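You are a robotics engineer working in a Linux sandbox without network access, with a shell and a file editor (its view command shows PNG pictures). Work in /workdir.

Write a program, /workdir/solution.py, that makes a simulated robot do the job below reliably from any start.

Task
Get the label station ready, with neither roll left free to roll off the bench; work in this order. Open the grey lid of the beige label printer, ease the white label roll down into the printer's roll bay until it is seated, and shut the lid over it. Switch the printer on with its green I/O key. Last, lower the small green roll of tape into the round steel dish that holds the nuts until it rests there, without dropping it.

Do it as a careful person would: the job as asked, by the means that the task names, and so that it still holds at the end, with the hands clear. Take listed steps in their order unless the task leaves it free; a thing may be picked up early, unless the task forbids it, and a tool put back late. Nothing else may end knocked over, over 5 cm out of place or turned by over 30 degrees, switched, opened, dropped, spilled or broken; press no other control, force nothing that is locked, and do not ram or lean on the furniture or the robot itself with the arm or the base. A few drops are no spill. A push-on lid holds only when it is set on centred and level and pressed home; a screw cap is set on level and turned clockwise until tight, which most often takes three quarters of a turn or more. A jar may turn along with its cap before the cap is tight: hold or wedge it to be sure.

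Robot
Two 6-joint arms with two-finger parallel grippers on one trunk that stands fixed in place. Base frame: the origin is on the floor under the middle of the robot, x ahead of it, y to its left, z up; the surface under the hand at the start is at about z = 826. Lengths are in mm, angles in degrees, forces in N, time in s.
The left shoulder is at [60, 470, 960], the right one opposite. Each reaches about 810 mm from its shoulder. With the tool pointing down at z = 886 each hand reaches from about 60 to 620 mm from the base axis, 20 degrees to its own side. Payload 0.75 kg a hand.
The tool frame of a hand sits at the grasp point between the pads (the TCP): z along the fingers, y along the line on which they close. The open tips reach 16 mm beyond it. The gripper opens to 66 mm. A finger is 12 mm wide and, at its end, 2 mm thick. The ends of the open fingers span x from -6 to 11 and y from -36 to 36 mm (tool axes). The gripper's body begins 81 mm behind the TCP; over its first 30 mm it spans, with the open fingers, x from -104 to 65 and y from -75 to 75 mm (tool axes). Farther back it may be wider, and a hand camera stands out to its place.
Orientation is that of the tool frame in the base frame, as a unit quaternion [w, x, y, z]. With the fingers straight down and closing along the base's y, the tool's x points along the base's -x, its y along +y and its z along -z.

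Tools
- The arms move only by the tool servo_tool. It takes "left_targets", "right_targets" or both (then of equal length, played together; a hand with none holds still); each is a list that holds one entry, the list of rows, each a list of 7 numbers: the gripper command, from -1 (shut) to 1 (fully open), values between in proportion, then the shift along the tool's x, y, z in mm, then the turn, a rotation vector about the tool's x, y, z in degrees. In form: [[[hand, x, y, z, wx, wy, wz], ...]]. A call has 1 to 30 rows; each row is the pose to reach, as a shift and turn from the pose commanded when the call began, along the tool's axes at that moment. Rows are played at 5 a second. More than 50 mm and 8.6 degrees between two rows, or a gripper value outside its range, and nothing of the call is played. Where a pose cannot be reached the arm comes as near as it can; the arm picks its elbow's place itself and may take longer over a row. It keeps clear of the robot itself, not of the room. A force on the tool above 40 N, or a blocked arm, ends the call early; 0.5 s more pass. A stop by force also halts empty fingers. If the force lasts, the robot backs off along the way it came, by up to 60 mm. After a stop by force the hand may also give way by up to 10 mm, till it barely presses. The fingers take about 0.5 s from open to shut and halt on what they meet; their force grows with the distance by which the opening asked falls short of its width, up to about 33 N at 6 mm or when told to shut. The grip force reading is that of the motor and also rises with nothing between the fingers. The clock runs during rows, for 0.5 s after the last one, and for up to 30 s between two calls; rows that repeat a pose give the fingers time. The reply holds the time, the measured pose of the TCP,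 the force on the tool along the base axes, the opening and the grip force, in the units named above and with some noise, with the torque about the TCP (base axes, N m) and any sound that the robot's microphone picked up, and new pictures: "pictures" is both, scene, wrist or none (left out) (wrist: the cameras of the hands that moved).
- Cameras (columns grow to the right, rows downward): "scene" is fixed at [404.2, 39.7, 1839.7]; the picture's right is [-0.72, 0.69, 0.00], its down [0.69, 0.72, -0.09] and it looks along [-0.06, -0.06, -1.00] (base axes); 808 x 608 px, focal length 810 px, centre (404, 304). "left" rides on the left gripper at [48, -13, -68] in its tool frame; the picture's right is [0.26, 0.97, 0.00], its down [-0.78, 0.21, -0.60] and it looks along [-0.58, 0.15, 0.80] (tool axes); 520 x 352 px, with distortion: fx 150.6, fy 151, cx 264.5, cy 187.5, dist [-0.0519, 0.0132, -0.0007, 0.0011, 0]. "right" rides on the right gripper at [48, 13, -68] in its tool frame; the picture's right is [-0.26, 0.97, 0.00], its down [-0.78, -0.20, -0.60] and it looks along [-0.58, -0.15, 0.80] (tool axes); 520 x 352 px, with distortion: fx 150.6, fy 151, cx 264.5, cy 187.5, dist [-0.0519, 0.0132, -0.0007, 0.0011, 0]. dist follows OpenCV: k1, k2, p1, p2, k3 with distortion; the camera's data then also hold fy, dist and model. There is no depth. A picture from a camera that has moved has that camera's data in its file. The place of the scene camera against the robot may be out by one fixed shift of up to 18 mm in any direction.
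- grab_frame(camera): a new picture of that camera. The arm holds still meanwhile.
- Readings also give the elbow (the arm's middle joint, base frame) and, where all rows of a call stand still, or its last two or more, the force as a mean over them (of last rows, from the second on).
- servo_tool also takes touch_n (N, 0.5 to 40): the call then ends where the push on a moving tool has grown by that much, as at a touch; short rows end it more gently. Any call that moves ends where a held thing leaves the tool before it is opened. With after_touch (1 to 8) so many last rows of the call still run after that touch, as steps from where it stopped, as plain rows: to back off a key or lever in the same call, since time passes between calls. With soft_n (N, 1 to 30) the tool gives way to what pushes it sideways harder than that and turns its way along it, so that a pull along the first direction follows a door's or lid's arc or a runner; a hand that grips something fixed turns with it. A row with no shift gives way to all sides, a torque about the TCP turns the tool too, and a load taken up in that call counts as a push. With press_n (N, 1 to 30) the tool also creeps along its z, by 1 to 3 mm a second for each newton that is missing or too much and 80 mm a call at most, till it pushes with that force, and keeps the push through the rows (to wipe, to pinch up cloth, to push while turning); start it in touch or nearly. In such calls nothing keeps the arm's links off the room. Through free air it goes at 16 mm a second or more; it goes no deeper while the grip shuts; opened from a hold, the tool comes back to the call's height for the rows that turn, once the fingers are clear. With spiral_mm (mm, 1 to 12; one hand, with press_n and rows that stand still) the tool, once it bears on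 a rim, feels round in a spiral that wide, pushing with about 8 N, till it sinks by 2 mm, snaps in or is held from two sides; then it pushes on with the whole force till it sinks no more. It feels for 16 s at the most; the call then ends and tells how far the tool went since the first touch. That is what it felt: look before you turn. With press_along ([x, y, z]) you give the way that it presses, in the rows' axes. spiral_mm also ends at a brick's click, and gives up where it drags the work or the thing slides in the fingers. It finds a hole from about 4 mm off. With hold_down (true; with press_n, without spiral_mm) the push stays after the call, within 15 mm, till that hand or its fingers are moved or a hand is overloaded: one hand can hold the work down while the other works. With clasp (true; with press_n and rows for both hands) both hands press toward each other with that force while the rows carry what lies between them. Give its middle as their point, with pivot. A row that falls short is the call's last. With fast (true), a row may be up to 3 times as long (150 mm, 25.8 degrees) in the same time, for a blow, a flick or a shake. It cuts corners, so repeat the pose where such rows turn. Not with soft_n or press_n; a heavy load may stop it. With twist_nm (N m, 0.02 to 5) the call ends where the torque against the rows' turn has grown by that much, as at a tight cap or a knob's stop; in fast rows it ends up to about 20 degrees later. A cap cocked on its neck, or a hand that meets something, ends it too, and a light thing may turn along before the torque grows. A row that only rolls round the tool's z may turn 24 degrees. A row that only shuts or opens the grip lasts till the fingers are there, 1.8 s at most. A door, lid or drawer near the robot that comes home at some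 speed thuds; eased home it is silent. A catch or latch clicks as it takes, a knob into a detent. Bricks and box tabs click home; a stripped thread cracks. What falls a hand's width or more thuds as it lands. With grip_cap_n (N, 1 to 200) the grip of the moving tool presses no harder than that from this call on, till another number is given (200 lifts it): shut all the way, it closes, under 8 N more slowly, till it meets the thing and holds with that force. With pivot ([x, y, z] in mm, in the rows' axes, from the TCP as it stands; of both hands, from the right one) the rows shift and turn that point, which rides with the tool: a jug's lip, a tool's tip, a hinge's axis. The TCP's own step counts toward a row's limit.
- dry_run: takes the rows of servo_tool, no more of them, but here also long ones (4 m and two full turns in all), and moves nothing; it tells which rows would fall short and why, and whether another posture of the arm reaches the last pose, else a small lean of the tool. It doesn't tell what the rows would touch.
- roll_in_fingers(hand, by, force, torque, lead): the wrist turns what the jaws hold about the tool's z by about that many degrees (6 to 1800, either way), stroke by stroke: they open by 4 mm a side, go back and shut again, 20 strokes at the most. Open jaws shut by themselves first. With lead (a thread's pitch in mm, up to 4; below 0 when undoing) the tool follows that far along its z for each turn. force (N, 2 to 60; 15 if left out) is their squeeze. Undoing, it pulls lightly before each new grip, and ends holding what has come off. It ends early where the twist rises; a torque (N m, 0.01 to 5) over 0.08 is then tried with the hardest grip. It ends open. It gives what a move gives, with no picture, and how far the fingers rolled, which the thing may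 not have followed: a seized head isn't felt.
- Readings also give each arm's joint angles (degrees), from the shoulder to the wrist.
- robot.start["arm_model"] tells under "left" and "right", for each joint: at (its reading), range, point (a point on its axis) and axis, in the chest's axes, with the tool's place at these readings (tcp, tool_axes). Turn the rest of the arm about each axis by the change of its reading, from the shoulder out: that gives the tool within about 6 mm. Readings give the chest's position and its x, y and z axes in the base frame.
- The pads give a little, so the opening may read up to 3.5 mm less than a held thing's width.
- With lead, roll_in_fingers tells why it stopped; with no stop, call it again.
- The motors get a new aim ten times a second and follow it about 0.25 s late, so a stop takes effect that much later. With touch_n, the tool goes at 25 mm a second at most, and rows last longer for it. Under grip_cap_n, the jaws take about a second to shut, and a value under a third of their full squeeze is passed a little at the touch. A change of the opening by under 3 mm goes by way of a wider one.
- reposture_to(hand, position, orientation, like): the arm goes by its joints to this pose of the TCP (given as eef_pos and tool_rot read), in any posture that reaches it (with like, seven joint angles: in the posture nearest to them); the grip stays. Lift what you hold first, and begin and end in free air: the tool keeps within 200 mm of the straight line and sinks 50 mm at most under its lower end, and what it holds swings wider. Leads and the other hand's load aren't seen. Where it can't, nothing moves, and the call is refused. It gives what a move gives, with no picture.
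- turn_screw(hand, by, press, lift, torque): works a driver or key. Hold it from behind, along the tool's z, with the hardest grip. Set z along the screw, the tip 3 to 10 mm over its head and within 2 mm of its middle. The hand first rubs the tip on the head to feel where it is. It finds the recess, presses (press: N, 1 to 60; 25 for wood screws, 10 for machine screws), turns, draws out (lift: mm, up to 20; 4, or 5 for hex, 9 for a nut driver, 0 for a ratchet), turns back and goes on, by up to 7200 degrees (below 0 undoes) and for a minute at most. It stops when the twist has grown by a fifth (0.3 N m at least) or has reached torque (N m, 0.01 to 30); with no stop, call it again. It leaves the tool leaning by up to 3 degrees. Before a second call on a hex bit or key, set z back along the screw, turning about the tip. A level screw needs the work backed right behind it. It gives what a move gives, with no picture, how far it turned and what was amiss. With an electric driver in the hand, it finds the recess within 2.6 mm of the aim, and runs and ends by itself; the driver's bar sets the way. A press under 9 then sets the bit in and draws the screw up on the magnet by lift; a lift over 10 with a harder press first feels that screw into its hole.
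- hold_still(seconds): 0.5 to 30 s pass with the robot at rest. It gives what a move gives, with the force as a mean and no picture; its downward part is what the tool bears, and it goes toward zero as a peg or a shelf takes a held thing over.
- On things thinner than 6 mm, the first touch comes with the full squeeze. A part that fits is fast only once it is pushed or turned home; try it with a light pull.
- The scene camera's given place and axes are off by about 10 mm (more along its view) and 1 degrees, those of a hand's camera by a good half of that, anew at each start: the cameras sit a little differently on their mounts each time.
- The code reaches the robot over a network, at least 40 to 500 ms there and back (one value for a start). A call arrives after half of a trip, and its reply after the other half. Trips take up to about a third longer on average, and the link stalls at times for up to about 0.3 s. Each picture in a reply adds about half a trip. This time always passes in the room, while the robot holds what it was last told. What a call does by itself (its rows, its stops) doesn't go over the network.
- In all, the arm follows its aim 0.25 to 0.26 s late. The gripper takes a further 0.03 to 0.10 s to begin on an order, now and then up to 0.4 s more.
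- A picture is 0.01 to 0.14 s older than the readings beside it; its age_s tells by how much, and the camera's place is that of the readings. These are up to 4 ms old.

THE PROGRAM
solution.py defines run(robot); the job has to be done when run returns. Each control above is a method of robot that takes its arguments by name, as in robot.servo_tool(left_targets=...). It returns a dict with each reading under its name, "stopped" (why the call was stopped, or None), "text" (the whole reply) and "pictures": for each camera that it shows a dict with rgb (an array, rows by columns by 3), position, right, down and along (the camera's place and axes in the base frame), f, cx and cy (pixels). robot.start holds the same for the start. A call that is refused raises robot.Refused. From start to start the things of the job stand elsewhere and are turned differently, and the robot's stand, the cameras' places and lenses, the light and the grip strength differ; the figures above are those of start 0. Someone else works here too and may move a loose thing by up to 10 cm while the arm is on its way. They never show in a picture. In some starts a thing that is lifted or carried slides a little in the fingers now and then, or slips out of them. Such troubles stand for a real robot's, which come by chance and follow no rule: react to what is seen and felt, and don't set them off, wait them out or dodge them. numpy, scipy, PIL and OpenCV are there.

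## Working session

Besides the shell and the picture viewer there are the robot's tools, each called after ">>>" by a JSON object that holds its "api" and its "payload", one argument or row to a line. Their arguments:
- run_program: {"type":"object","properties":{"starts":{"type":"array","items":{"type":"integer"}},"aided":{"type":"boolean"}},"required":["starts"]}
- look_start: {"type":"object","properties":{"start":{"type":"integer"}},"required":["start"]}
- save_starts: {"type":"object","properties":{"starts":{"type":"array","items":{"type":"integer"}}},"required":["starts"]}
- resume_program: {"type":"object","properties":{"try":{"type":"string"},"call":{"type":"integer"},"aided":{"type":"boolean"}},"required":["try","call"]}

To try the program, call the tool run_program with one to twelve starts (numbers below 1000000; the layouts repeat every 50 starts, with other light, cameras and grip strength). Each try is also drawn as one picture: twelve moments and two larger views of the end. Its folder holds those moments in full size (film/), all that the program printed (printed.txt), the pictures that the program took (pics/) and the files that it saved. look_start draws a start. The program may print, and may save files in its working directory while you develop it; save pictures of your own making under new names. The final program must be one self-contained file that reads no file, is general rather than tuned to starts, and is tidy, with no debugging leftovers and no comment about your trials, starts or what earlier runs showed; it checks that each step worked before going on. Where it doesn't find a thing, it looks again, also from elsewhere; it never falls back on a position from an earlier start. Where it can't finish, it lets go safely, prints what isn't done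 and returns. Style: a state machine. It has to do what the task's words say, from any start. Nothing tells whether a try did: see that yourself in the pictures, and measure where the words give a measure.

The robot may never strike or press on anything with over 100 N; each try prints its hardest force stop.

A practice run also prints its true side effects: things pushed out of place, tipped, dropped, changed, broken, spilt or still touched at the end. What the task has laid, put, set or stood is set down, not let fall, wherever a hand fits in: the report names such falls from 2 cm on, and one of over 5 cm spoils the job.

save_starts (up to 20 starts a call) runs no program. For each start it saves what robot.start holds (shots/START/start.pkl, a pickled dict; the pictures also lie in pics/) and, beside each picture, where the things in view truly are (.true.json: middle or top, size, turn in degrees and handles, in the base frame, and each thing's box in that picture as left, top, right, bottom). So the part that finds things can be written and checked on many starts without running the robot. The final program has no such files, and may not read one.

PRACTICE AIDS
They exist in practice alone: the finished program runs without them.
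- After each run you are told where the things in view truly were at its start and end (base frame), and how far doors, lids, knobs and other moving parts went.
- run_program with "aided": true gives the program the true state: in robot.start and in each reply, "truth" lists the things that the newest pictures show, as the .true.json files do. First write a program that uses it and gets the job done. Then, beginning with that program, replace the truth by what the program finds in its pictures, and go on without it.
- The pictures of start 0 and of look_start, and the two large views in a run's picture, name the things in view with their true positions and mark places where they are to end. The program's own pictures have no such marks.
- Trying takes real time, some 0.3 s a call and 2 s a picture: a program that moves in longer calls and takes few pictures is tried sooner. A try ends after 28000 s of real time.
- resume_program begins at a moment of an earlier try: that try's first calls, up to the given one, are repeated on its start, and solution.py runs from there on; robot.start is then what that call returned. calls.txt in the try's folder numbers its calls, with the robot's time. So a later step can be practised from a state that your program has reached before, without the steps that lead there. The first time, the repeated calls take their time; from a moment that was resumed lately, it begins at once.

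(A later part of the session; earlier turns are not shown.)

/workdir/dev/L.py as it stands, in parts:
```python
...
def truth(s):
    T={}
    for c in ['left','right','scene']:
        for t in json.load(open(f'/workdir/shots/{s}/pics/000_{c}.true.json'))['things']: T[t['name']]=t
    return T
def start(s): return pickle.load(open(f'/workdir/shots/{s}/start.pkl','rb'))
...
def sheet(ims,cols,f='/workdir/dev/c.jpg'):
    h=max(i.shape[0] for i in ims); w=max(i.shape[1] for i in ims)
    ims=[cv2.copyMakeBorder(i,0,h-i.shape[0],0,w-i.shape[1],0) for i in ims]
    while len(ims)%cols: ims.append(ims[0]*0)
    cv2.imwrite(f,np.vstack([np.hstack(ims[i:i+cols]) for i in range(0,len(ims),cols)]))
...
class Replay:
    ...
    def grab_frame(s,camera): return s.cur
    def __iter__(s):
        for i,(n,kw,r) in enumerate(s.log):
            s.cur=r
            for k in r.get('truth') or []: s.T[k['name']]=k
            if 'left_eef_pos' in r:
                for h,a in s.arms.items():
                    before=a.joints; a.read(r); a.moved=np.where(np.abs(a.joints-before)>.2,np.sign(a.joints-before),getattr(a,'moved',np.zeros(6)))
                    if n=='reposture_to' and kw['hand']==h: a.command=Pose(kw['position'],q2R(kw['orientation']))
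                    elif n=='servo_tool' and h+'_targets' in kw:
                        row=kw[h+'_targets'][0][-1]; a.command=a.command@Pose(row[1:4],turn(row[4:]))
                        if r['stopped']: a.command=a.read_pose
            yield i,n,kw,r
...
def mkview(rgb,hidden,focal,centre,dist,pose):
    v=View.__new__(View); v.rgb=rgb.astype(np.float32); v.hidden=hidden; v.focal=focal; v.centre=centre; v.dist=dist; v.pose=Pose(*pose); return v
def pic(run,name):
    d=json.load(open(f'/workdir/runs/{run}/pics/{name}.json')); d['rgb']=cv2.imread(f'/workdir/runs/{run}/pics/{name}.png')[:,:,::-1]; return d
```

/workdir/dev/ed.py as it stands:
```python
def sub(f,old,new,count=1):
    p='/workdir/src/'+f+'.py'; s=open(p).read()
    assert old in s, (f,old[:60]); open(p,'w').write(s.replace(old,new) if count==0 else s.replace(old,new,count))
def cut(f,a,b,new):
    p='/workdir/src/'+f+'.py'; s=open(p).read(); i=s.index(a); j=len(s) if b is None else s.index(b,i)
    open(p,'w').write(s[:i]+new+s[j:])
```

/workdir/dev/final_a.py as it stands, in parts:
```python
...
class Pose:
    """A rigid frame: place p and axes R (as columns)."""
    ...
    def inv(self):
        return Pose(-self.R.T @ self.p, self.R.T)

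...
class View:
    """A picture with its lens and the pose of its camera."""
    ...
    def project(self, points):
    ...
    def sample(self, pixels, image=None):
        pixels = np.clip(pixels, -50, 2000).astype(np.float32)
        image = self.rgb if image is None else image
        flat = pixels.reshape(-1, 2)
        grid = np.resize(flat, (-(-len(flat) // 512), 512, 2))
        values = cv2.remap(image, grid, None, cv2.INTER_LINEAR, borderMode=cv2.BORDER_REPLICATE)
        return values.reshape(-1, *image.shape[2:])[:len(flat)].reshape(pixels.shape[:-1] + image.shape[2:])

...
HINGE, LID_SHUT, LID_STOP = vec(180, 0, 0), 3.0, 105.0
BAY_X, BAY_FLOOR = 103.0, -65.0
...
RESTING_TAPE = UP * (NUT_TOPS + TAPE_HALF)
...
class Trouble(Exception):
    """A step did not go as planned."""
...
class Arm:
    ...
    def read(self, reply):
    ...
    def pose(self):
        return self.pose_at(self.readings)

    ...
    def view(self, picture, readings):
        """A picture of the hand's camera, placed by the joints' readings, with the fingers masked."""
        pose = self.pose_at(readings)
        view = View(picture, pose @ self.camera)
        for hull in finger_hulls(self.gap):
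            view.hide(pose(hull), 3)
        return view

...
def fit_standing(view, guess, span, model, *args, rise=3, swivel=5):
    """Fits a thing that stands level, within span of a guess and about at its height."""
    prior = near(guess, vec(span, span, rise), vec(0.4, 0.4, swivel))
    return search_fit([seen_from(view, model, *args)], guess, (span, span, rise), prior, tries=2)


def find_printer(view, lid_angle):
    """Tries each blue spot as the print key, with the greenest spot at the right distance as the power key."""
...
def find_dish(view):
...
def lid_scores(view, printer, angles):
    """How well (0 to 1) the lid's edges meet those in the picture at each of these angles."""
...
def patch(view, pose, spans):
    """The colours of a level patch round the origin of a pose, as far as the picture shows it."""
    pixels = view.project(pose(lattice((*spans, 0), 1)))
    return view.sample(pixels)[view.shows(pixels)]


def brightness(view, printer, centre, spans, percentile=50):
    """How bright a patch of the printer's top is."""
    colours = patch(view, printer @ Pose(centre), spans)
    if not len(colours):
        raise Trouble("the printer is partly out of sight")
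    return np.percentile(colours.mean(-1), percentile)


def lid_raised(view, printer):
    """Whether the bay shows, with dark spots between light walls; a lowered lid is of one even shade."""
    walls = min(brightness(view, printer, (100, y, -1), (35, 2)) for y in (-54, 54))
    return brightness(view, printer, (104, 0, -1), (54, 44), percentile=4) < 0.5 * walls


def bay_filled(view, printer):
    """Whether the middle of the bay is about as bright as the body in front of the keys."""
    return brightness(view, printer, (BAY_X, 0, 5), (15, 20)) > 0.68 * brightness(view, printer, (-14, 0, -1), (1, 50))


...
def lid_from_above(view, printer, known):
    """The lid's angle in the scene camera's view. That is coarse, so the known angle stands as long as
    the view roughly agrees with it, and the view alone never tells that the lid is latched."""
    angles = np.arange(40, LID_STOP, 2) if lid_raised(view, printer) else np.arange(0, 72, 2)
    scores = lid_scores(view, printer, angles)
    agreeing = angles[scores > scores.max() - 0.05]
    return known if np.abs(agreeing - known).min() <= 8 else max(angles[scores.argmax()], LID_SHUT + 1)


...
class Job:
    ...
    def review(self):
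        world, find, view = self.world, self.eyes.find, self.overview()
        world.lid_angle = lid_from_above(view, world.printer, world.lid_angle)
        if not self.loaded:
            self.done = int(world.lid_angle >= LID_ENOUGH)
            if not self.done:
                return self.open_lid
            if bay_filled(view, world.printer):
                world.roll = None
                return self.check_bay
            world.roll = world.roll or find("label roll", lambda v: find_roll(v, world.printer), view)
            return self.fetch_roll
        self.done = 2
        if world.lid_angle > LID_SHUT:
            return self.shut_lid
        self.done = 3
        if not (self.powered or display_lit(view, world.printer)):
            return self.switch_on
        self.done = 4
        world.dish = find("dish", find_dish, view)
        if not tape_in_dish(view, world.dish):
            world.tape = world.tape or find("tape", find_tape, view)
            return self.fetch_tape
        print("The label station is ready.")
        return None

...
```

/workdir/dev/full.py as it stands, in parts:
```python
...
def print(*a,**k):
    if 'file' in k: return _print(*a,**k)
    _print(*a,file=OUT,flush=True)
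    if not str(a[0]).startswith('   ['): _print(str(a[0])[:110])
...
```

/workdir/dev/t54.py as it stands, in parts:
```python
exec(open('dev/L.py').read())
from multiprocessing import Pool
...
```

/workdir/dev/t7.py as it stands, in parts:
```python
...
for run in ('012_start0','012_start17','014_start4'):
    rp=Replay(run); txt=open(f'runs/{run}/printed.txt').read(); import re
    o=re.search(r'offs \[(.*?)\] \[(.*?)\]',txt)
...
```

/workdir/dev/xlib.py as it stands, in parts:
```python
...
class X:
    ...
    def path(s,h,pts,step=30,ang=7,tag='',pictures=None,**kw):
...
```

View /workdir/runs/028_start24/film.png

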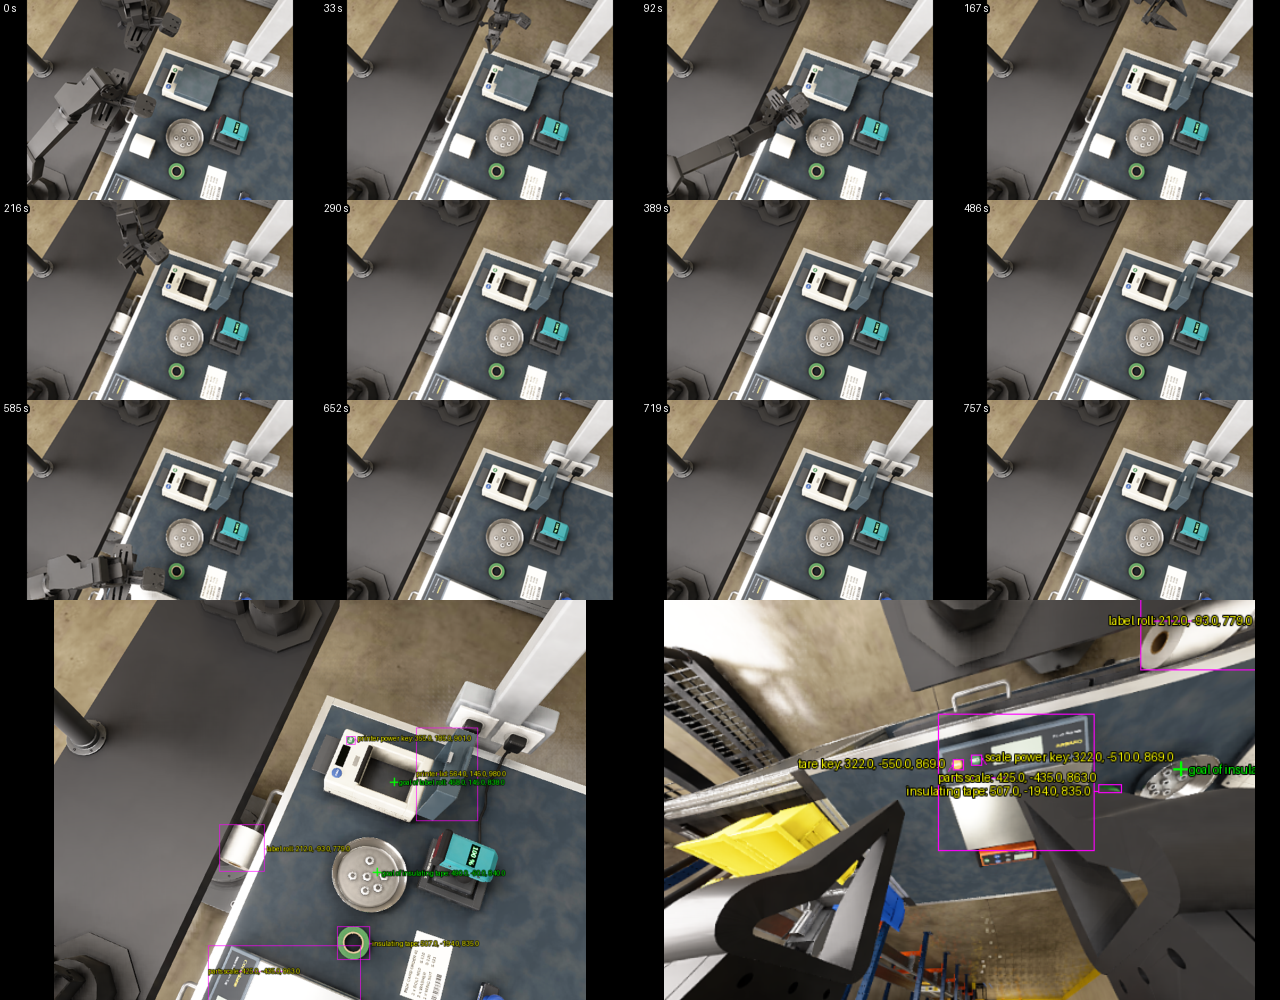

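```bash
cd /workdir; sed -n 44,100p runs/028_start24/calls.txt | cut -c1-70 | paste - - | column -t -s$'\t'; ls runs/028_start24/pics/*.png | xargs -n1 basename | tr '\n' ' '
```

```text
000_left.png 000_right.png 000_scene.png 007_scene.png 011_left.png 014_left.png 017_left.png 019_left.png 022_left.png 027_right.png 032_right.png 038_right.png 042_right.png 046_right.png 048_scene.png 049_scene.png 059_left.png 066_left.png 072_scene.png 077_right.png 079_right.png 083_scene.png 084_scene.png 087_left.png 093_left.png 098_right.png 103_right.png 107_scene.png 108_scene.png 112_left.png 116_scene.png 117_scene.png 120_left.png 125_left.png 130_right.png 134_right.png 139_scene.png 140_scene.png 144_left.png 147_scene.png 151_left.png 154_scene.png 158_left.png 161_scene.png 165_left.png 168_scene.png 169_scene.png 173_left.png 176_scene.png 177_scene.png 180_left.png 184_left.png 189_right.png 193_right.png 197_scene.png 198_scene.png 201_left.png 205_left.png 210_right.png 214_right.png 218_scene.png 219_scene.png 222_left.png 226_left.png 230_scene.png 231_scene.png 235_left.png 238_scene.png 239_scene.png 242_left.png 246_left.png 250_scene.png 254_left.png 257_scene.png 261_left.png 264_scene.png bash: column: command not found
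```

```bash
cd /workdir; sed -n 50,72p runs/028_start24/calls.txt | cut -c1-120; python - <<'E'
exec(open('dev/L.py').read())
ims=[]
for n in ('072_scene','077_right','079_right','083_scene'):
    im=cv2.imread(f'runs/028_start24/pics/{n}.png')
    if 'scene' in n: im=im[200:552,150:670].copy()
    cv2.putText(im,n,(5,16),0,.6,(0,255,255),2); ims.append(im)
sheet(ims,2)
for n in ('077_right','079_right'): d=pic('028_start24',n); print(d['position'],d['along'])
E
```

```text
50 165.3 s reposture_to
51 167.2 s reposture_to
52 169.2 s reposture_to
53 171.2 s reposture_to
54 171.5 s grab_frame
55 181.7 s servo_tool
56 184.8 s reposture_to
57 185.8 s servo_tool
58 186.2 s grab_frame
59 187.8 s servo_tool
60 188.2 s grab_frame
61 190.4 s servo_tool
62 193.6 s reposture_to
63 193.9 s grab_frame
64 205.2 s grab_frame
65 210.9 s reposture_to
66 215.7 s servo_tool
67 216.1 s grab_frame
68 220.4 s servo_tool
69 222.6 s reposture_to
70 228.0 s reposture_to
71 228.3 s grab_frame
72 230.8 s reposture_to
[178.9, -198.4, 978.2] [0.8074, 0.58, -0.1079]
[194.8, -198.9, 955.4] [0.7993, 0.5903, -0.1122]
```

View /workdir/dev/c.jpg

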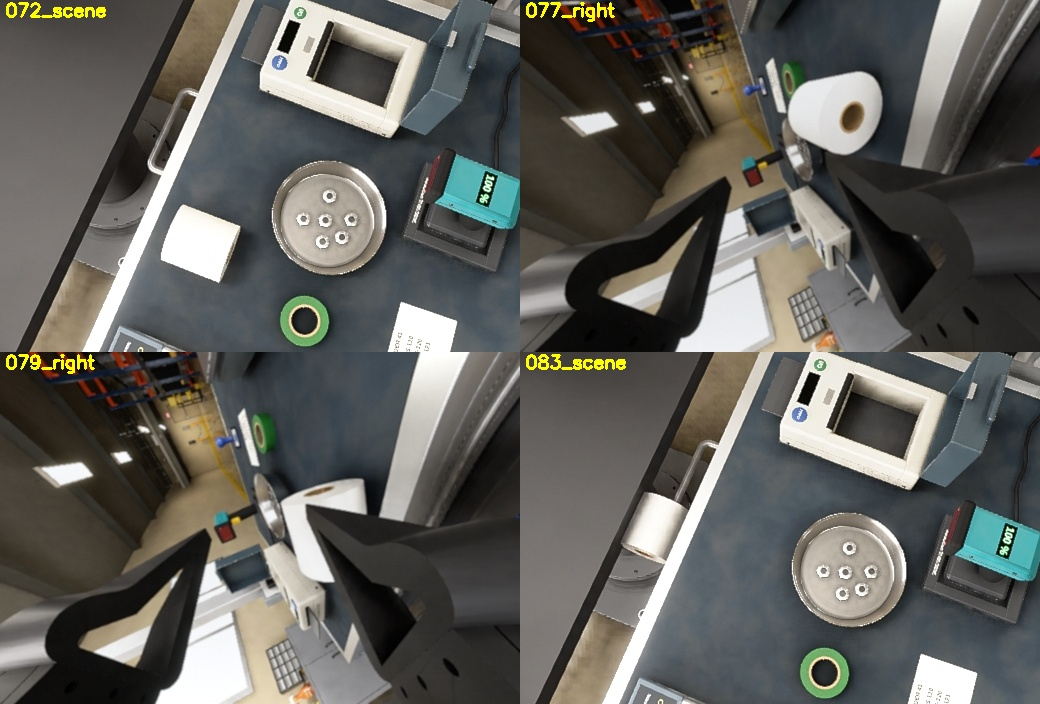

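```bash
cd /workdir; cat > solution.py <<'E'
def run(robot):
    print('hand',robot.start.get('right_eef_pos'),robot.start.get('t'))
    for k in range(14):
        r=robot.grab_frame(camera='right')
        print([(t['centre'],t['yaw'],t['tilt']) for t in r['truth'] if t['name']=='label roll'],r['text'][:30].replace('\n',' '))
    r=robot.hold_still(seconds=4); print(r['t'])
    r=robot.grab_frame(camera='scene')
    print([(t['centre'],t['yaw'],t['tilt']) for t in r['truth'] if t['name']=='label roll'])
E
```

```text
(no output)
```

>>> {"api": "resume_program", "payload": {
  "try": "028_start24",
  "call": 59,
  "aided": true
}}

```text
start 24: the program ran to its end; ended at 200 s after 16 calls; force stops 0; side effects: label roll is still touched; picture: runs/029_start24/film.png
truly, at the start (base frame, mm): printer lid middle [457.0, 145.0, 928.0], turned to -0.0 degrees (shut 0.0, open 105.0); label roll middle [347.0, -154.0, 864.0], turned -179.0 degrees; printer power key middle [355.0, 185.0, 901.0], slid to -0.0 (shut 0.0, open 2.0); insulating tape middle [507.0, -194.0, 835.0], turned 144.0 degrees; parts dish top [490.0, -60.0, 840.0], turned -90.0 degrees; print key middle [355.0, 105.0, 901.0], slid to -0.0 (shut 0.0, open 2.0); label printer middle [417.0, 145.0, 864.0], turned -90.0 degrees; nut middle [460.0, -72.0, 844.0], turned 25.0 degrees; nut middle [488.0, -63.0, 844.0], turned 2.0 degrees; nut middle [494.0, -91.0, 844.0], turned -90.0 degrees; nut middle [482.0, -30.0, 844.0], turned -21.0 degrees; steel parts dish middle [490.0, -60.0, 847.0], turned -90.0 degrees; nut middle [516.0, -76.0, 844.0], turned -67.0 degrees; nut middle [520.0, -49.0, 844.0], turned -44.0 degrees
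truly, at the end (base frame, mm): printer lid middle [563.0, 145.0, 980.0], turned to 91.9 degrees (shut 0.0, open 105.0); label roll middle [210.0, -93.0, 778.0], turned 90.0 degrees; printer's roll bay top [458.0, 145.0, 838.0], turned -90.0 degrees; printer power key middle [355.0, 185.0, 901.0], slid to -0.0 (shut 0.0, open 2.0); insulating tape middle [507.0, -194.0, 835.0], turned 144.0 degrees; parts dish top [490.0, -60.0, 840.0], turned -90.0 degrees; nut middle [460.0, -72.0, 844.0], turned 25.0 degrees; nut middle [494.0, -91.0, 844.0], turned -90.0 degrees; nut middle [488.0, -63.0, 844.0], turned 2.0 degrees; steel parts dish middle [490.0, -60.0, 847.0], turned -90.0 degrees; nut middle [482.0, -30.0, 844.0], turned -21.0 degrees; print key middle [355.0, 105.0, 901.0], slid to -0.0 (shut 0.0, open 2.0); nut middle [516.0, -76.0, 844.0], turned -67.0 degrees; nut middle [520.0, -49.0, 844.0], turned -44.0 degrees; parts scale middle [425.0, -435.0, 863.0], turned -90.0 degrees; left bench drawer middle [406.0, 11.0, 679.0], slid to -0.0 (shut 0.0, open 360.0)
truly, parts that move: printer lid turns from 0 (shut) to 105 (open) degrees: -0 at the start, -0 to 93.3 on the way, 91.9 at the end; printer power key slides from 0 (shut) to 2 (open) mm: -0 at the start, -0 to -0 on the way, -0 at the end; print key slides from 0 (shut) to 2 (open) mm: -0 at the start, -0 to -0 on the way, -0 at the end; scale power key slides from 0 (shut) to 2 (open) mm: -0 at the start, -0 to -0 on the way, -0 at the end; tare key slides from 0 (shut) to 2 (open) mm: -0 at the start, -0 to -0 on the way, -0 at the end; left bench drawer slides from 0 (shut) to 360 (open) mm: 0 at the start, 0 to 0 on the way, -0 at the end
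hand [262.3, -149.8, 945.0] 187.6
[([304.0, -103.0, 864.0], 108.0, 124)] taken
[([214.0, -92.0, 802.0], 87.0, 98)] taken
[([210.0, -92.0, 778.0], 91.0, 98)] taken
[([210.0, -92.0, 778.0], 91.0, 98)] taken
[([210.0, -93.0, 778.0], 91.0, 98)] taken
[([210.0, -93.0, 778.0], 91.0, 98)] taken
[([210.0, -93.0, 778.0], 91.0, 98)] taken
[([210.0, -93.0, 778.0], 91.0, 98)] taken
[([210.0, -93.0, 778.0], 91.0, 98)] taken
[([210.0, -93.0, 778.0], 91.0, 98)] taken
[([210.0, -93.0, 778.0], 91.0, 98)] taken
[([210.0, -93.0, 778.0], 91.0, 98)] taken
[([210.0, -93.0, 778.0], 91.0, 98)] taken
[([210.0, -93.0, 778.0], 91.0, 98)] taken
199.4
[([210.0, -93.0, 778.0], 90.0, 98)]
```

```bash
cd /workdir; cat > solution.py <<'E'
import numpy as np
from scipy.spatial.transform import Rotation
def run(robot):
    def show(r): print(r.get('t'),r.get('right_eef_pos'),r.get('right_force'),[(t['centre'],t['yaw'],t['tilt']) for t in r.get('truth',[]) if t['name']=='label roll'])
    r=robot.start; show(r)
    w,x,y,z=r['right_tool_rot']; R=Rotation.from_quat([x,y,z,w]).as_matrix()
    step=R.T@(np.array([262.3,-149.8,945.0])-r['right_eef_pos'])/6
    show(robot.grab_frame(camera='right')); show(robot.grab_frame(camera='right'))
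    for k in range(6):
        show(robot.servo_tool(right_targets=[[[1,*step.tolist(),0,0,0]]],pictures='wrist'))
        show(robot.grab_frame(camera='right'))
E
grep -h -B2 -A4 "not where it was" runs/02[0-2]_*/diag.txt | grep -E "^== (fetch_roll|review)|find_roll" | head -0; python - <<'E'
import glob,pickle,numpy as np
for f in sorted(glob.glob('/workdir/runs/0[12]*/log.pkl')):
    try: log=pickle.load(open(f,'rb'))
    except Exception as e: continue
    last={}; hands={}; shut=False
    for i,(n,kw,r) in enumerate(log):
        for h in ('left','right'):
            if h+'_eef_pos' in r: hands[h]=(np.array(r[h+'_eef_pos']),r[h+'_finger_gap'])
        for t in r.get('truth') or []:
            if t['name'] in('label roll','insulating tape'):
                p=np.array(t['centre']); o=last.get(t['name'])
                if o and np.linalg.norm(p-o[0])>30 and abs(p[2]-o[0][2])<2 and p[2]<866 and o[3]>40 and np.linalg.norm(o[0]-first[t['name']])<3:
                    print(f.split('/')[-2],i,t['name'],o[0][:2],'->',(p-o[0])[:2],'yaw',o[1],t['yaw'],'tilt',o[2],t['tilt'],'hand dist before',round(o[3]),'after',round(min(np.linalg.norm(x[0]-o[0]) for x in hands.values())),'to new',round(min(np.linalg.norm(x[0]-p) for x in hands.values())))
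                if not o:
                    first=globals().setdefault('first',{}); first[t['name']]=p
                last[t['name']]=(p,t['yaw'],t['tilt'],min(np.linalg.norm(x[0]-p) for x in hands.values()))
E
```

```text
018_start2 60 label roll [330. -30.] -> [ 10. -44.] yaw 100.0 101.0 tilt 0 3 hand dist before 580 after 118 to new 91
019_start15 132 insulating tape [ 499. -320.] -> [-42.  26.] yaw 8.0 8.0 tilt 0 0 hand dist before 105 after 73 to new 76
021_start54 61 label roll [259. -82.] -> [71. 42.] yaw -16.0 79.0 tilt 0 173 hand dist before 147 after 112 to new 164
021_start56 52 label roll [326. -22.] -> [-10. -49.] yaw -21.0 -47.0 tilt 0 130 hand dist before 141 after 117 to new 134
022_start60 69 label roll [350. -60.] -> [11. 42.] yaw -14.0 -14.0 tilt 0 44 hand dist before 78 after 10 to new 53
```

>>> {"api": "resume_program", "payload": {
  "try": "028_start24",
  "call": 57,
  "aided": true
}}

```text
start 24: the program ran to its end; ended at 197 s after 14 calls; force stops 0; side effects: label roll is still touched; picture: runs/030_start24/film.png
truly, at the start (base frame, mm): printer lid middle [457.0, 145.0, 928.0], turned to -0.0 degrees (shut 0.0, open 105.0); label roll middle [347.0, -154.0, 864.0], turned -179.0 degrees; printer power key middle [355.0, 185.0, 901.0], slid to -0.0 (shut 0.0, open 2.0); insulating tape middle [507.0, -194.0, 835.0], turned 144.0 degrees; parts dish top [490.0, -60.0, 840.0], turned -90.0 degrees; print key middle [355.0, 105.0, 901.0], slid to -0.0 (shut 0.0, open 2.0); label printer middle [417.0, 145.0, 864.0], turned -90.0 degrees; nut middle [460.0, -72.0, 844.0], turned 25.0 degrees; nut middle [488.0, -63.0, 844.0], turned 2.0 degrees; nut middle [494.0, -91.0, 844.0], turned -90.0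 degrees; nut middle [482.0, -30.0, 844.0], turned -21.0 degrees; steel parts dish middle [490.0, -60.0, 847.0], turned -90.0 degrees; nut middle [516.0, -76.0, 844.0], turned -67.0 degrees; nut middle [520.0, -49.0, 844.0], turned -44.0 degrees
truly, at the end (base frame, mm): printer lid middle [563.0, 145.0, 980.0], turned to 91.9 degrees (shut 0.0, open 105.0); label roll middle [220.0, -92.0, 842.0], turned 90.0 degrees; printer's roll bay top [458.0, 145.0, 838.0], turned -90.0 degrees; printer power key middle [355.0, 185.0, 901.0], slid to -0.0 (shut 0.0, open 2.0); insulating tape middle [507.0, -194.0, 835.0], turned 144.0 degrees; parts dish top [490.0, -60.0, 840.0], turned -90.0 degrees; nut middle [460.0, -72.0, 844.0], turned 25.0 degrees; nut middle [494.0, -91.0, 844.0], turned -90.0 degrees; nut middle [488.0, -63.0, 844.0], turned 2.0 degrees; steel parts dish middle [490.0, -60.0, 847.0], turned -90.0 degrees; nut middle [482.0, -30.0, 844.0], turned -21.0 degrees; print key middle [355.0, 105.0, 901.0], slid to -0.0 (shut 0.0, open 2.0); nut middle [516.0, -76.0, 844.0], turned -67.0 degrees; nut middle [520.0, -49.0, 844.0], turned -44.0 degrees; parts scale middle [425.0, -435.0, 863.0], turned -90.0 degrees; left bench drawer middle [406.0, 11.0, 679.0], slid to 0.0 (shut 0.0, open 360.0)
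truly, parts that move: printer lid turns from 0 (shut) to 105 (open) degrees: -0 at the start, -0 to 93.3 on the way, 91.9 at the end; printer power key slides from 0 (shut) to 2 (open) mm: -0 at the start, -0 to -0 on the way, -0 at the end; print key slides from 0 (shut) to 2 (open) mm: -0 at the start, -0 to -0 on the way, -0 at the end; scale power key slides from 0 (shut) to 2 (open) mm: -0 at the start, -0 to -0 on the way, -0 at the end; tare key slides from 0 (shut) to 2 (open) mm: -0 at the start, -0 to -0 on the way, -0 at the end; left bench drawer slides from 0 (shut) to 360 (open) mm: 0 at the start, 0 to 0 on the way, 0 at the end
185.6 [247.3, -150.0, 968.7] [1.4, 3.0, 4.5] [([347.0, -154.0, 864.0], -179.0, 0)]
None None None [([347.0, -154.0, 864.0], -179.0, 0)]
None None None [([347.0, -154.0, 864.0], -179.0, 0)]
187.7 [248.8, -149.5, 966.2] [-1.9, 2.3, 5.4] [([347.0, -154.0, 864.0], -179.0, 0)]
None None None [([347.0, -154.0, 864.0], -179.0, 0)]
189.4 [251.6, -150.2, 962.0] [-1.9, 2.7, 5.2] [([347.0, -154.0, 864.0], -179.0, 0)]
None None None [([347.0, -154.0, 864.0], -179.0, 0)]
191.1 [254.0, -150.1, 958.8] [-1.8, 1.6, 6.2] [([347.0, -154.0, 864.0], -179.0, 0)]
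None None None [([347.0, -154.0, 864.0], -179.0, 0)]
192.8 [256.1, -149.5, 954.2] [-1.9, 2.5, 5.8] [([347.0, -154.0, 864.0], -179.0, 0)]
None None None [([347.0, -154.0, 864.0], -179.0, 0)]
194.5 [259.0, -149.9, 950.0] [-1.8, 2.9, 4.7] [([347.0, -154.0, 864.0], -179.0, 0)]
None None None [([347.0, -154.0, 864.0], -179.0, 0)]
196.2 [261.5, -150.0, 946.1] [-2.5, 2.8, 5.5] [([347.0, -154.0, 864.0], -179.0, 0)]
None None None [([284.0, -99.0, 864.0], 93.0, 164)]
```

```bash
cd /workdir; cp dev/final_a.py solution.py
cat > dev/ends.py <<'E'
exec(open('dev/L.py').read())
import os,re
ims=[]
for d in sorted(glob.glob(f'/workdir/runs/{sys.argv[1]}_start*'),key=lambda d:int(d.split('start')[-1])):
    run=d.split('/')[-1]
    if 'is ready' not in open(d+'/printed.txt').read(): continue
    names=sorted(f[:-4] for f in os.listdir(d+'/pics') if f.endswith('.png'))
    sc=[n for n in names if 'scene' in n]; v=View(pic(run,sc[-1])); P=find_printer(v,0)
    def rect(view,pose,xs,ys,k,z=0):
        g=np.stack(np.meshgrid(np.arange(ys[1],ys[0],-1/k),np.arange(xs[1],xs[0],-1/k)),-1)[...,::-1]
        return view.sample(view.project(pose(np.concatenate([g,np.full(g.shape[:2]+(1,),z)],-1))))[...,::-1].astype(np.uint8)
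    top=rect(v,P,(-70,230),(-300,90),.75,-15)
    # the last picture in which the lid is open, and the hand's last picture of the display
    op=[n for n in sc if lid_raised(View(pic(run,n)),P)][-1]; bay=rect(View(pic(run,op)),P,(-30,190),(-70,70),.75)
    lf=[n for n in names if 'left' in n][-1]; h=cv2.imread(f'{d}/pics/{lf}.png').astype(np.float32)
    g=cv2.GaussianBlur(((h[...,1]>150)&(h[...,1]-np.maximum(h[...,0],h[...,2])>35)).astype(np.float32),(0,0),12); y,x=np.unravel_index(g.argmax(),g.shape)
    disp=cv2.resize(cv2.getRectSubPix(h,(105,60),(float(x),float(y))),None,fx=1,fy=1).astype(np.uint8)
    side=np.vstack([bay[:165,:105],disp]); im=np.ascontiguousarray(np.hstack([top[:225],side]))
    cv2.putText(im,run.split('start')[1],(5,16),0,.6,(0,255,255),2); ims.append(im)
sheet(ims,4)
E
python dev/ends.py 028
```

```text
(no output)
```

View /workdir/dev/c.jpg

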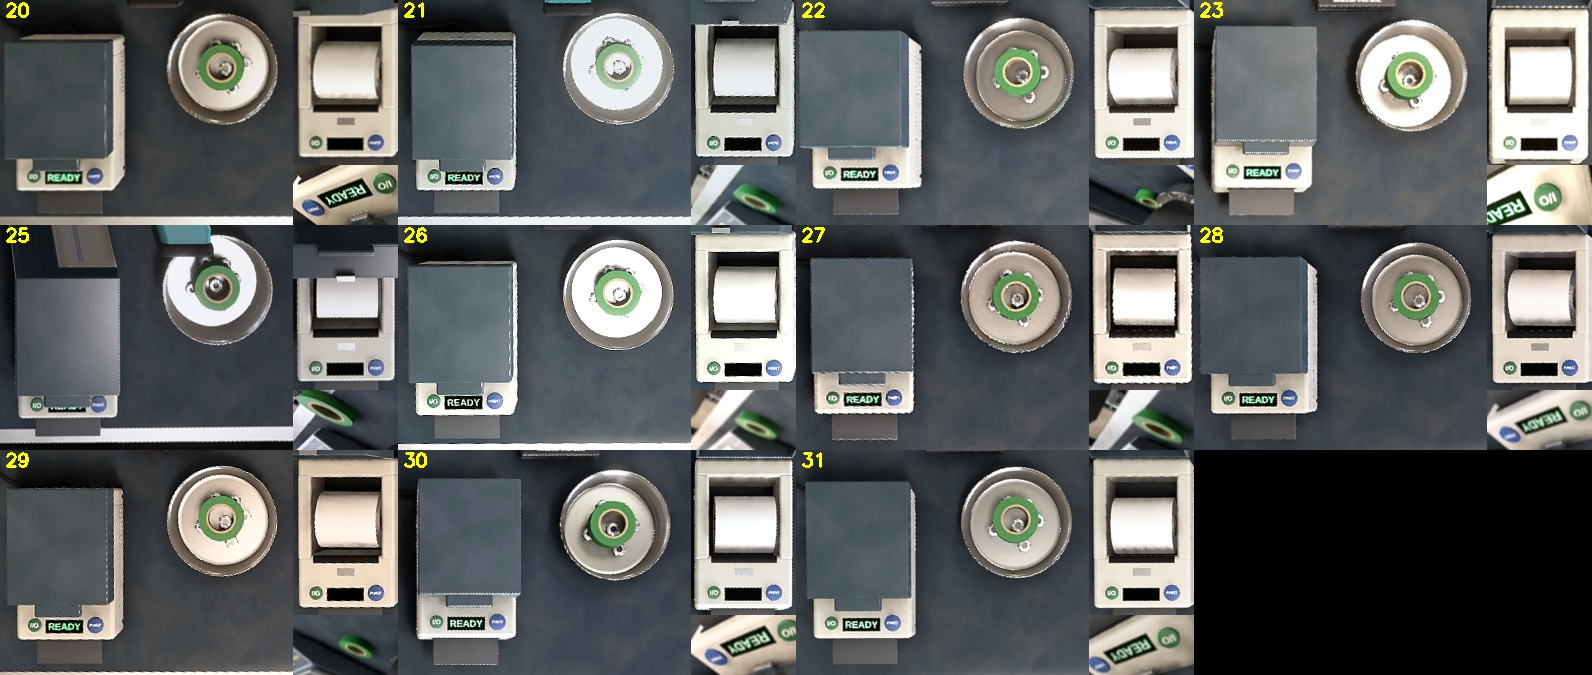

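```bash
cd /workdir; cat > dev/t55.py <<'E'
exec(open('dev/L.py').read())
import os
from multiprocessing import Pool
cv2.setNumThreads(1)
def one(d):
    run=d.split('/')[-1]; sc=sorted(f[:-4] for f in os.listdir(d+'/pics') if f.endswith('scene.png'))
    v=View(pic(run,sc[2])); P=find_printer(v,0); f=fit_standing(v,P,6,printer_edges,0); eye=P.inv()(v.pose.p); o=[]
    for n in sc[3:12]:
        v=View(pic(run,n)); walls=min(brightness(v,P,(100,y,-1),(35,2)) for y in(-54,54))
        r=brightness(v,P,(104,0,-1),(54,44),4)/walls
        o.append(f"{r:.2f}"+(f"/{brightness(v,P,(BAY_X,0,5),(15,20))/brightness(v,P,(-14,0,-1),(1,50)):.2f}" if r<.5 else ''))
    di=find_dish(v); fd=fit_standing(v,di,3,dish_edges,rise=20); ft=fit_standing(v, Pose(di(RESTING_TAPE)), 39, tape_edges, rise=6)
    return f"{run} eye {eye.round()} P {f.fitting}/{f.tried} {' '.join(o)} dish {fd.fitting}/{fd.tried} tape {ft.fitting}/{ft.tried}"
print('\n'.join(Pool(2).map(one,sorted(glob.glob(f'/workdir/runs/{sys.argv[1]}_start*')))))
E
python dev/t55.py 028; python - <<'E'
exec(open('/workdir/dev/L.py').read())
C=[]
for d in glob.glob('/workdir/shots/*'):
    s=int(d.split('/')[-1]); T=truth(s); C.append(np.r_[start(s)['pictures']['scene']['position']]-np.array(T['printer lid']['pivot'])+HINGE)
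C=np.array(C); print(np.sort(C[:,0]/C[:,2])[[0,1,2,-5,-4,-3,-2,-1]],np.sort(C[:,1]/C[:,2])[[0,1,2,-3,-2,-1]])
E
```

```text
[-0.38 -0.37 -0.36  0.26  0.26  0.27  0.29  0.31] [-0.63 -0.57 -0.48  0.22  0.24  0.37]multiprocessing.pool.RemoteTraceback: 
"""
Traceback (most recent call last):
  File "/workdir/dev/t55.py", line 12, in one
    di=find_dish(v); fd=fit_standing(v,di,3,dish_edges,rise=20); ft=fit_standing(v, Pose(di(RESTING_TAPE)), 39, tape_edges, rise=6)
                        ~~~~~~~~~~~~^^^^^^^^^^^^^^^^^^^^^^^^^^^
  File "/workdir/src/45_find.py", line 36, in fit_standing
    return search_fit([seen_from(view, model, *args)], guess, (span, span, rise), prior, tries=2)
  File "/workdir/src/20_view.py", line 208, in search_fit
    starts = best_shifts(targets, guess, lattice(spans, pitch), 2.5, tries)
  File "/workdir/src/20_view.py", line 186, in best_shifts
    edges = model(pose).placed(pose)
            ~~~~~^^^^^^
  File "/workdir/src/30_models.py", line 230, in <lambda>
    return view, lambda pose: model(pose.inv()(view.pose.p), *args)
                                    ^^^^^^^^
AttributeError: 'NoneType' object has no attribute 'inv'
"""

The above exception was the direct cause of the following exception:

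Traceback (most recent call last):
  File "/workdir/dev/t55.py", line 14, in <module>
    print('\n'.join(Pool(2).map(one,sorted(glob.glob(f'/workdir/runs/{sys.argv[1]}_start*')))))
                    ~~~~~~~~~~~^^^^^^^^^^^^^^^^^^^^^^^^^^^^^^^^^^^^^^^^^^^^^^^^^^^^^^^^^^^^^^
AttributeError: 'NoneType' object has no attribute 'inv'
```

```bash
cd /workdir; python - <<'E'
s=open('dev/t55.py').read()
s=s.replace("    di=find_dish(v);","    TP=Pose([min((305,355,405),key=lambda x:abs(x-P.p[0])),min((45,95,145),key=lambda x:abs(x-P.p[1])),903]); v=View(pic(run,sc[-1])); v.pose=TP@P.inv()@v.pose\n    di=find_dish(v)\n    if not di: return run+' NO DISH '+str(eye)\n    pass;")
open('dev/t55.py','w').write(s)
E
python dev/t55.py 028
```

```text
028_start20 eye [ 276. -266.  863.] P 211/232 0.94 0.04/0.17 0.04/0.17 0.03/1.00 0.92 0.93 0.93 dish 70/72 tape 78/80
028_start21 eye [ 381. -101. 1211.] P 222/238 0.99 0.05/0.32 0.05/0.32 0.04/1.01 1.01 1.00 1.01 dish 72/72 tape 67/80
028_start22 eye [   1. -306.  932.] P 204/219 0.97 0.10/0.24 0.09/1.00 0.97 0.97 0.97 dish 72/72 tape 80/80
028_start23 eye [-167.  120. 1099.] P 196/200 1.02 0.09/0.41 0.09/0.41 0.14/1.00 1.02 1.02 1.02 dish 70/72 tape 66/80
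028_start24 eye [  93. -378.  905.] P 201/204 0.97 0.09/0.26 0.10/0.27 0.10/0.27 0.09/0.27 0.10/0.27 0.09/0.27 0.10/0.27 0.10/0.27 dish 72/72 tape 0/80
028_start25 eye [441.  -8. 739.] P 83/98 1.04 0.03/0.16 0.14/1.04 1.05 1.04 1.04 dish 64/72 tape 59/80
028_start26 eye [ 227. -135.  893.] P 227/236 0.96 0.06/0.33 0.06/0.33 0.06/0.33 0.05/1.01 0.96 0.96 0.96 dish 72/72 tape 80/80
028_start27 eye [  18.  -99. 1381.] P 204/223 0.99 0.07/0.22 0.07/0.22 0.07/0.22 0.03/1.02 0.99 1.00 1.00 dish 70/72 tape 80/80
028_start28 eye [  29. -249.  953.] P 197/201 0.97 0.08/0.21 0.08/0.21 0.03/1.07 0.98 0.98 0.98 dish 71/72 tape 80/80
028_start29 eye [ 183. -253.  969.] P 224/232 0.93 0.05/0.27 0.05/0.27 0.05/0.27 0.03/1.06 0.94 0.94 0.93 dish 72/72 tape 80/80
028_start30 eye [-60.  83. 950.] P 199/206 1.01 0.04/0.26 0.06/1.02 1.00 1.02 1.02 1.02 dish 72/72 tape 73/80
028_start31 eye [  19. -145.  934.] P 196/200 0.98 0.08/0.28 0.07/1.02 0.97 0.97 0.96 dish 72/72 tape 80/80
```

```bash
cd /workdir; cat > dev/t56.py <<'E'
exec(open('dev/L.py').read())
import os
from multiprocessing import Pool
cv2.setNumThreads(1)
def one(d):
    run=d.split('/')[-1]; sc=sorted(f[:-4] for f in os.listdir(d+'/pics') if f.endswith('scene.png'))
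    v=View(pic(run,sc[2])); P=find_printer(v,0); o=[]
    TP=Pose([min((305,355,405),key=lambda x:abs(x-P.p[0])),min((45,95,145),key=lambda x:abs(x-P.p[1])),903])
    for n in sc[3:10]:
        v=View(pic(run,n)); v.pose=TP@P.inv()@v.pose
        o.append((run,n,'review','scene',92*int(lid_raised(v,TP)),v.rgb.astype(np.uint8),v.hidden,v.focal,v.centre,v.dist,(v.pose.p,v.pose.R),(TP.p,TP.R)))
    return o
if not os.path.exists('/tmp/v28.pkl'): pickle.dump(sum(Pool(2).map(one,sorted(glob.glob('/workdir/runs/028_start*'))),[]),open('/tmp/v28.pkl','wb'))
D=[d for d in pickle.load(open('/tmp/lidv.pkl','rb')) if d[3]=='scene']+pickle.load(open('/tmp/shutv.pkl','rb'))+pickle.load(open('/tmp/v28.pkl','rb'))
R={0:[],1:[]}; A=np.arange(0,105,2); G=[]
for run,i,s,cam,t,*va,P in D:
    v=mkview(*va); P=Pose(*P)
    r=brightness(v,P,(45,0,-1),(2,35))/min(brightness(v,P,(45,y,-1),(4,4)) for y in (-54,54))
    R[int(t>20)].append((round(float(r),2),run))
    if t>20:
        sc=lid_scores(v,P,A); G.append((round(float(sc[abs(A-t)<=8].max()-sc[(A>=12)&(abs(A-t)>8)].max()),2),run))
print(len(R[0]),sorted(set(R[0]))[:8]); print(len(R[1]),sorted(set(R[1]))[::-1][:8]); print(sorted(set(G))[:8])
E
python dev/t56.py
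```

```text
Traceback (most recent call last):
  File "/workdir/dev/t56.py", line 22, in <module>
    print(len(R[0]),sorted(set(R[0]))[:8]); print(len(R[1]),sorted(set(R[1]))[::-1][:8]); print(sorted(set(G))[:8])
                    ~~~~~~^^^^^^^^^^^
TypeError: '<' not supported between instances of 'int' and 'str'
```

```bash
cd /workdir; sed -i 's/,2),run))/,2),str(run)))/' dev/t56.py; python dev/t56.py
```

```text
121 [(0.81, '13'), (0.97, '168'), (0.98, '028_start23'), (0.98, '204'), (0.99, '028_start30'), (0.99, '217'), (1.0, '028_start28'), (1.01, '028_start22')]
144 [(0.21, '028_start23'), (0.2, '028_start23'), (0.19, '020_start16'), (0.18, '028_start24'), (0.18, '022_start9'), (0.18, '020_start14'), (0.17, '028_start24'), (0.17, '020_start16')]
[(-0.03, '028_start28'), (-0.01, '019_start2'), (-0.01, '022_start62'), (-0.01, '022_start9'), (-0.01, '028_start22'), (-0.01, '028_start27'), (-0.01, '028_start31'), (-0.0, '018_start2')]
```

```bash
cd /workdir; python - <<'E'
exec(open('dev/ed.py').read())
cut('45_find','def brightness','def bay_filled','''def brightness(view, printer, centre, spans):
    """How bright a patch of the printer's top is."""
    colours = patch(view, printer @ Pose(centre), spans)
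    if not len(colours):
        raise Trouble("the printer is partly out of sight")
    return np.median(colours.mean(-1))


def lid_raised(view, printer):
    """Whether the dark platen shows between the light side walls; a lowered lid is of one even shade."""
    walls = min(brightness(view, printer, (45, y, -1), (4, 4)) for y in (-54, 54))
    return brightness(view, printer, (45, 0, -1), (2, 35)) < 0.5 * walls


''')
sub('70_eyes','np.arange(40, LID_STOP, 2)','np.arange(12, LID_STOP, 2)')
sub('70_eyes','scores.max() - 0.05','scores.max() - 0.1')
E
cat src/*.py > solution.py; python dev/lint.py; cp solution.py dev/final_b.py; python - <<'E'
exec(open('/workdir/dev/L.py').read())
D=[d for d in pickle.load(open('/tmp/lidv.pkl','rb')) if d[3]=='scene']+pickle.load(open('/tmp/shutv.pkl','rb'))+pickle.load(open('/tmp/v28.pkl','rb'))
c=Counter()
for run,i,s,cam,t,*va,P in D[::2]:
    v=mkview(*va); P=Pose(*P); c[(t>20,int(lid_from_above(v,P,92)//10*10),int(lid_from_above(v,P,0)//10*10))]+=1
print(sorted(c.items()))
E
```

```text
unused top ['run'] twice []
unused methods []
unused attrs set()
dish_edges unused {'_eye'} shadows 
undefined set()
blank runs []
[((False, 0, 0), 61), ((False, 10, 0), 1), ((True, 90, 70), 2), ((True, 90, 80), 18), ((True, 90, 90), 42), ((True, 90, 100), 9)]
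```

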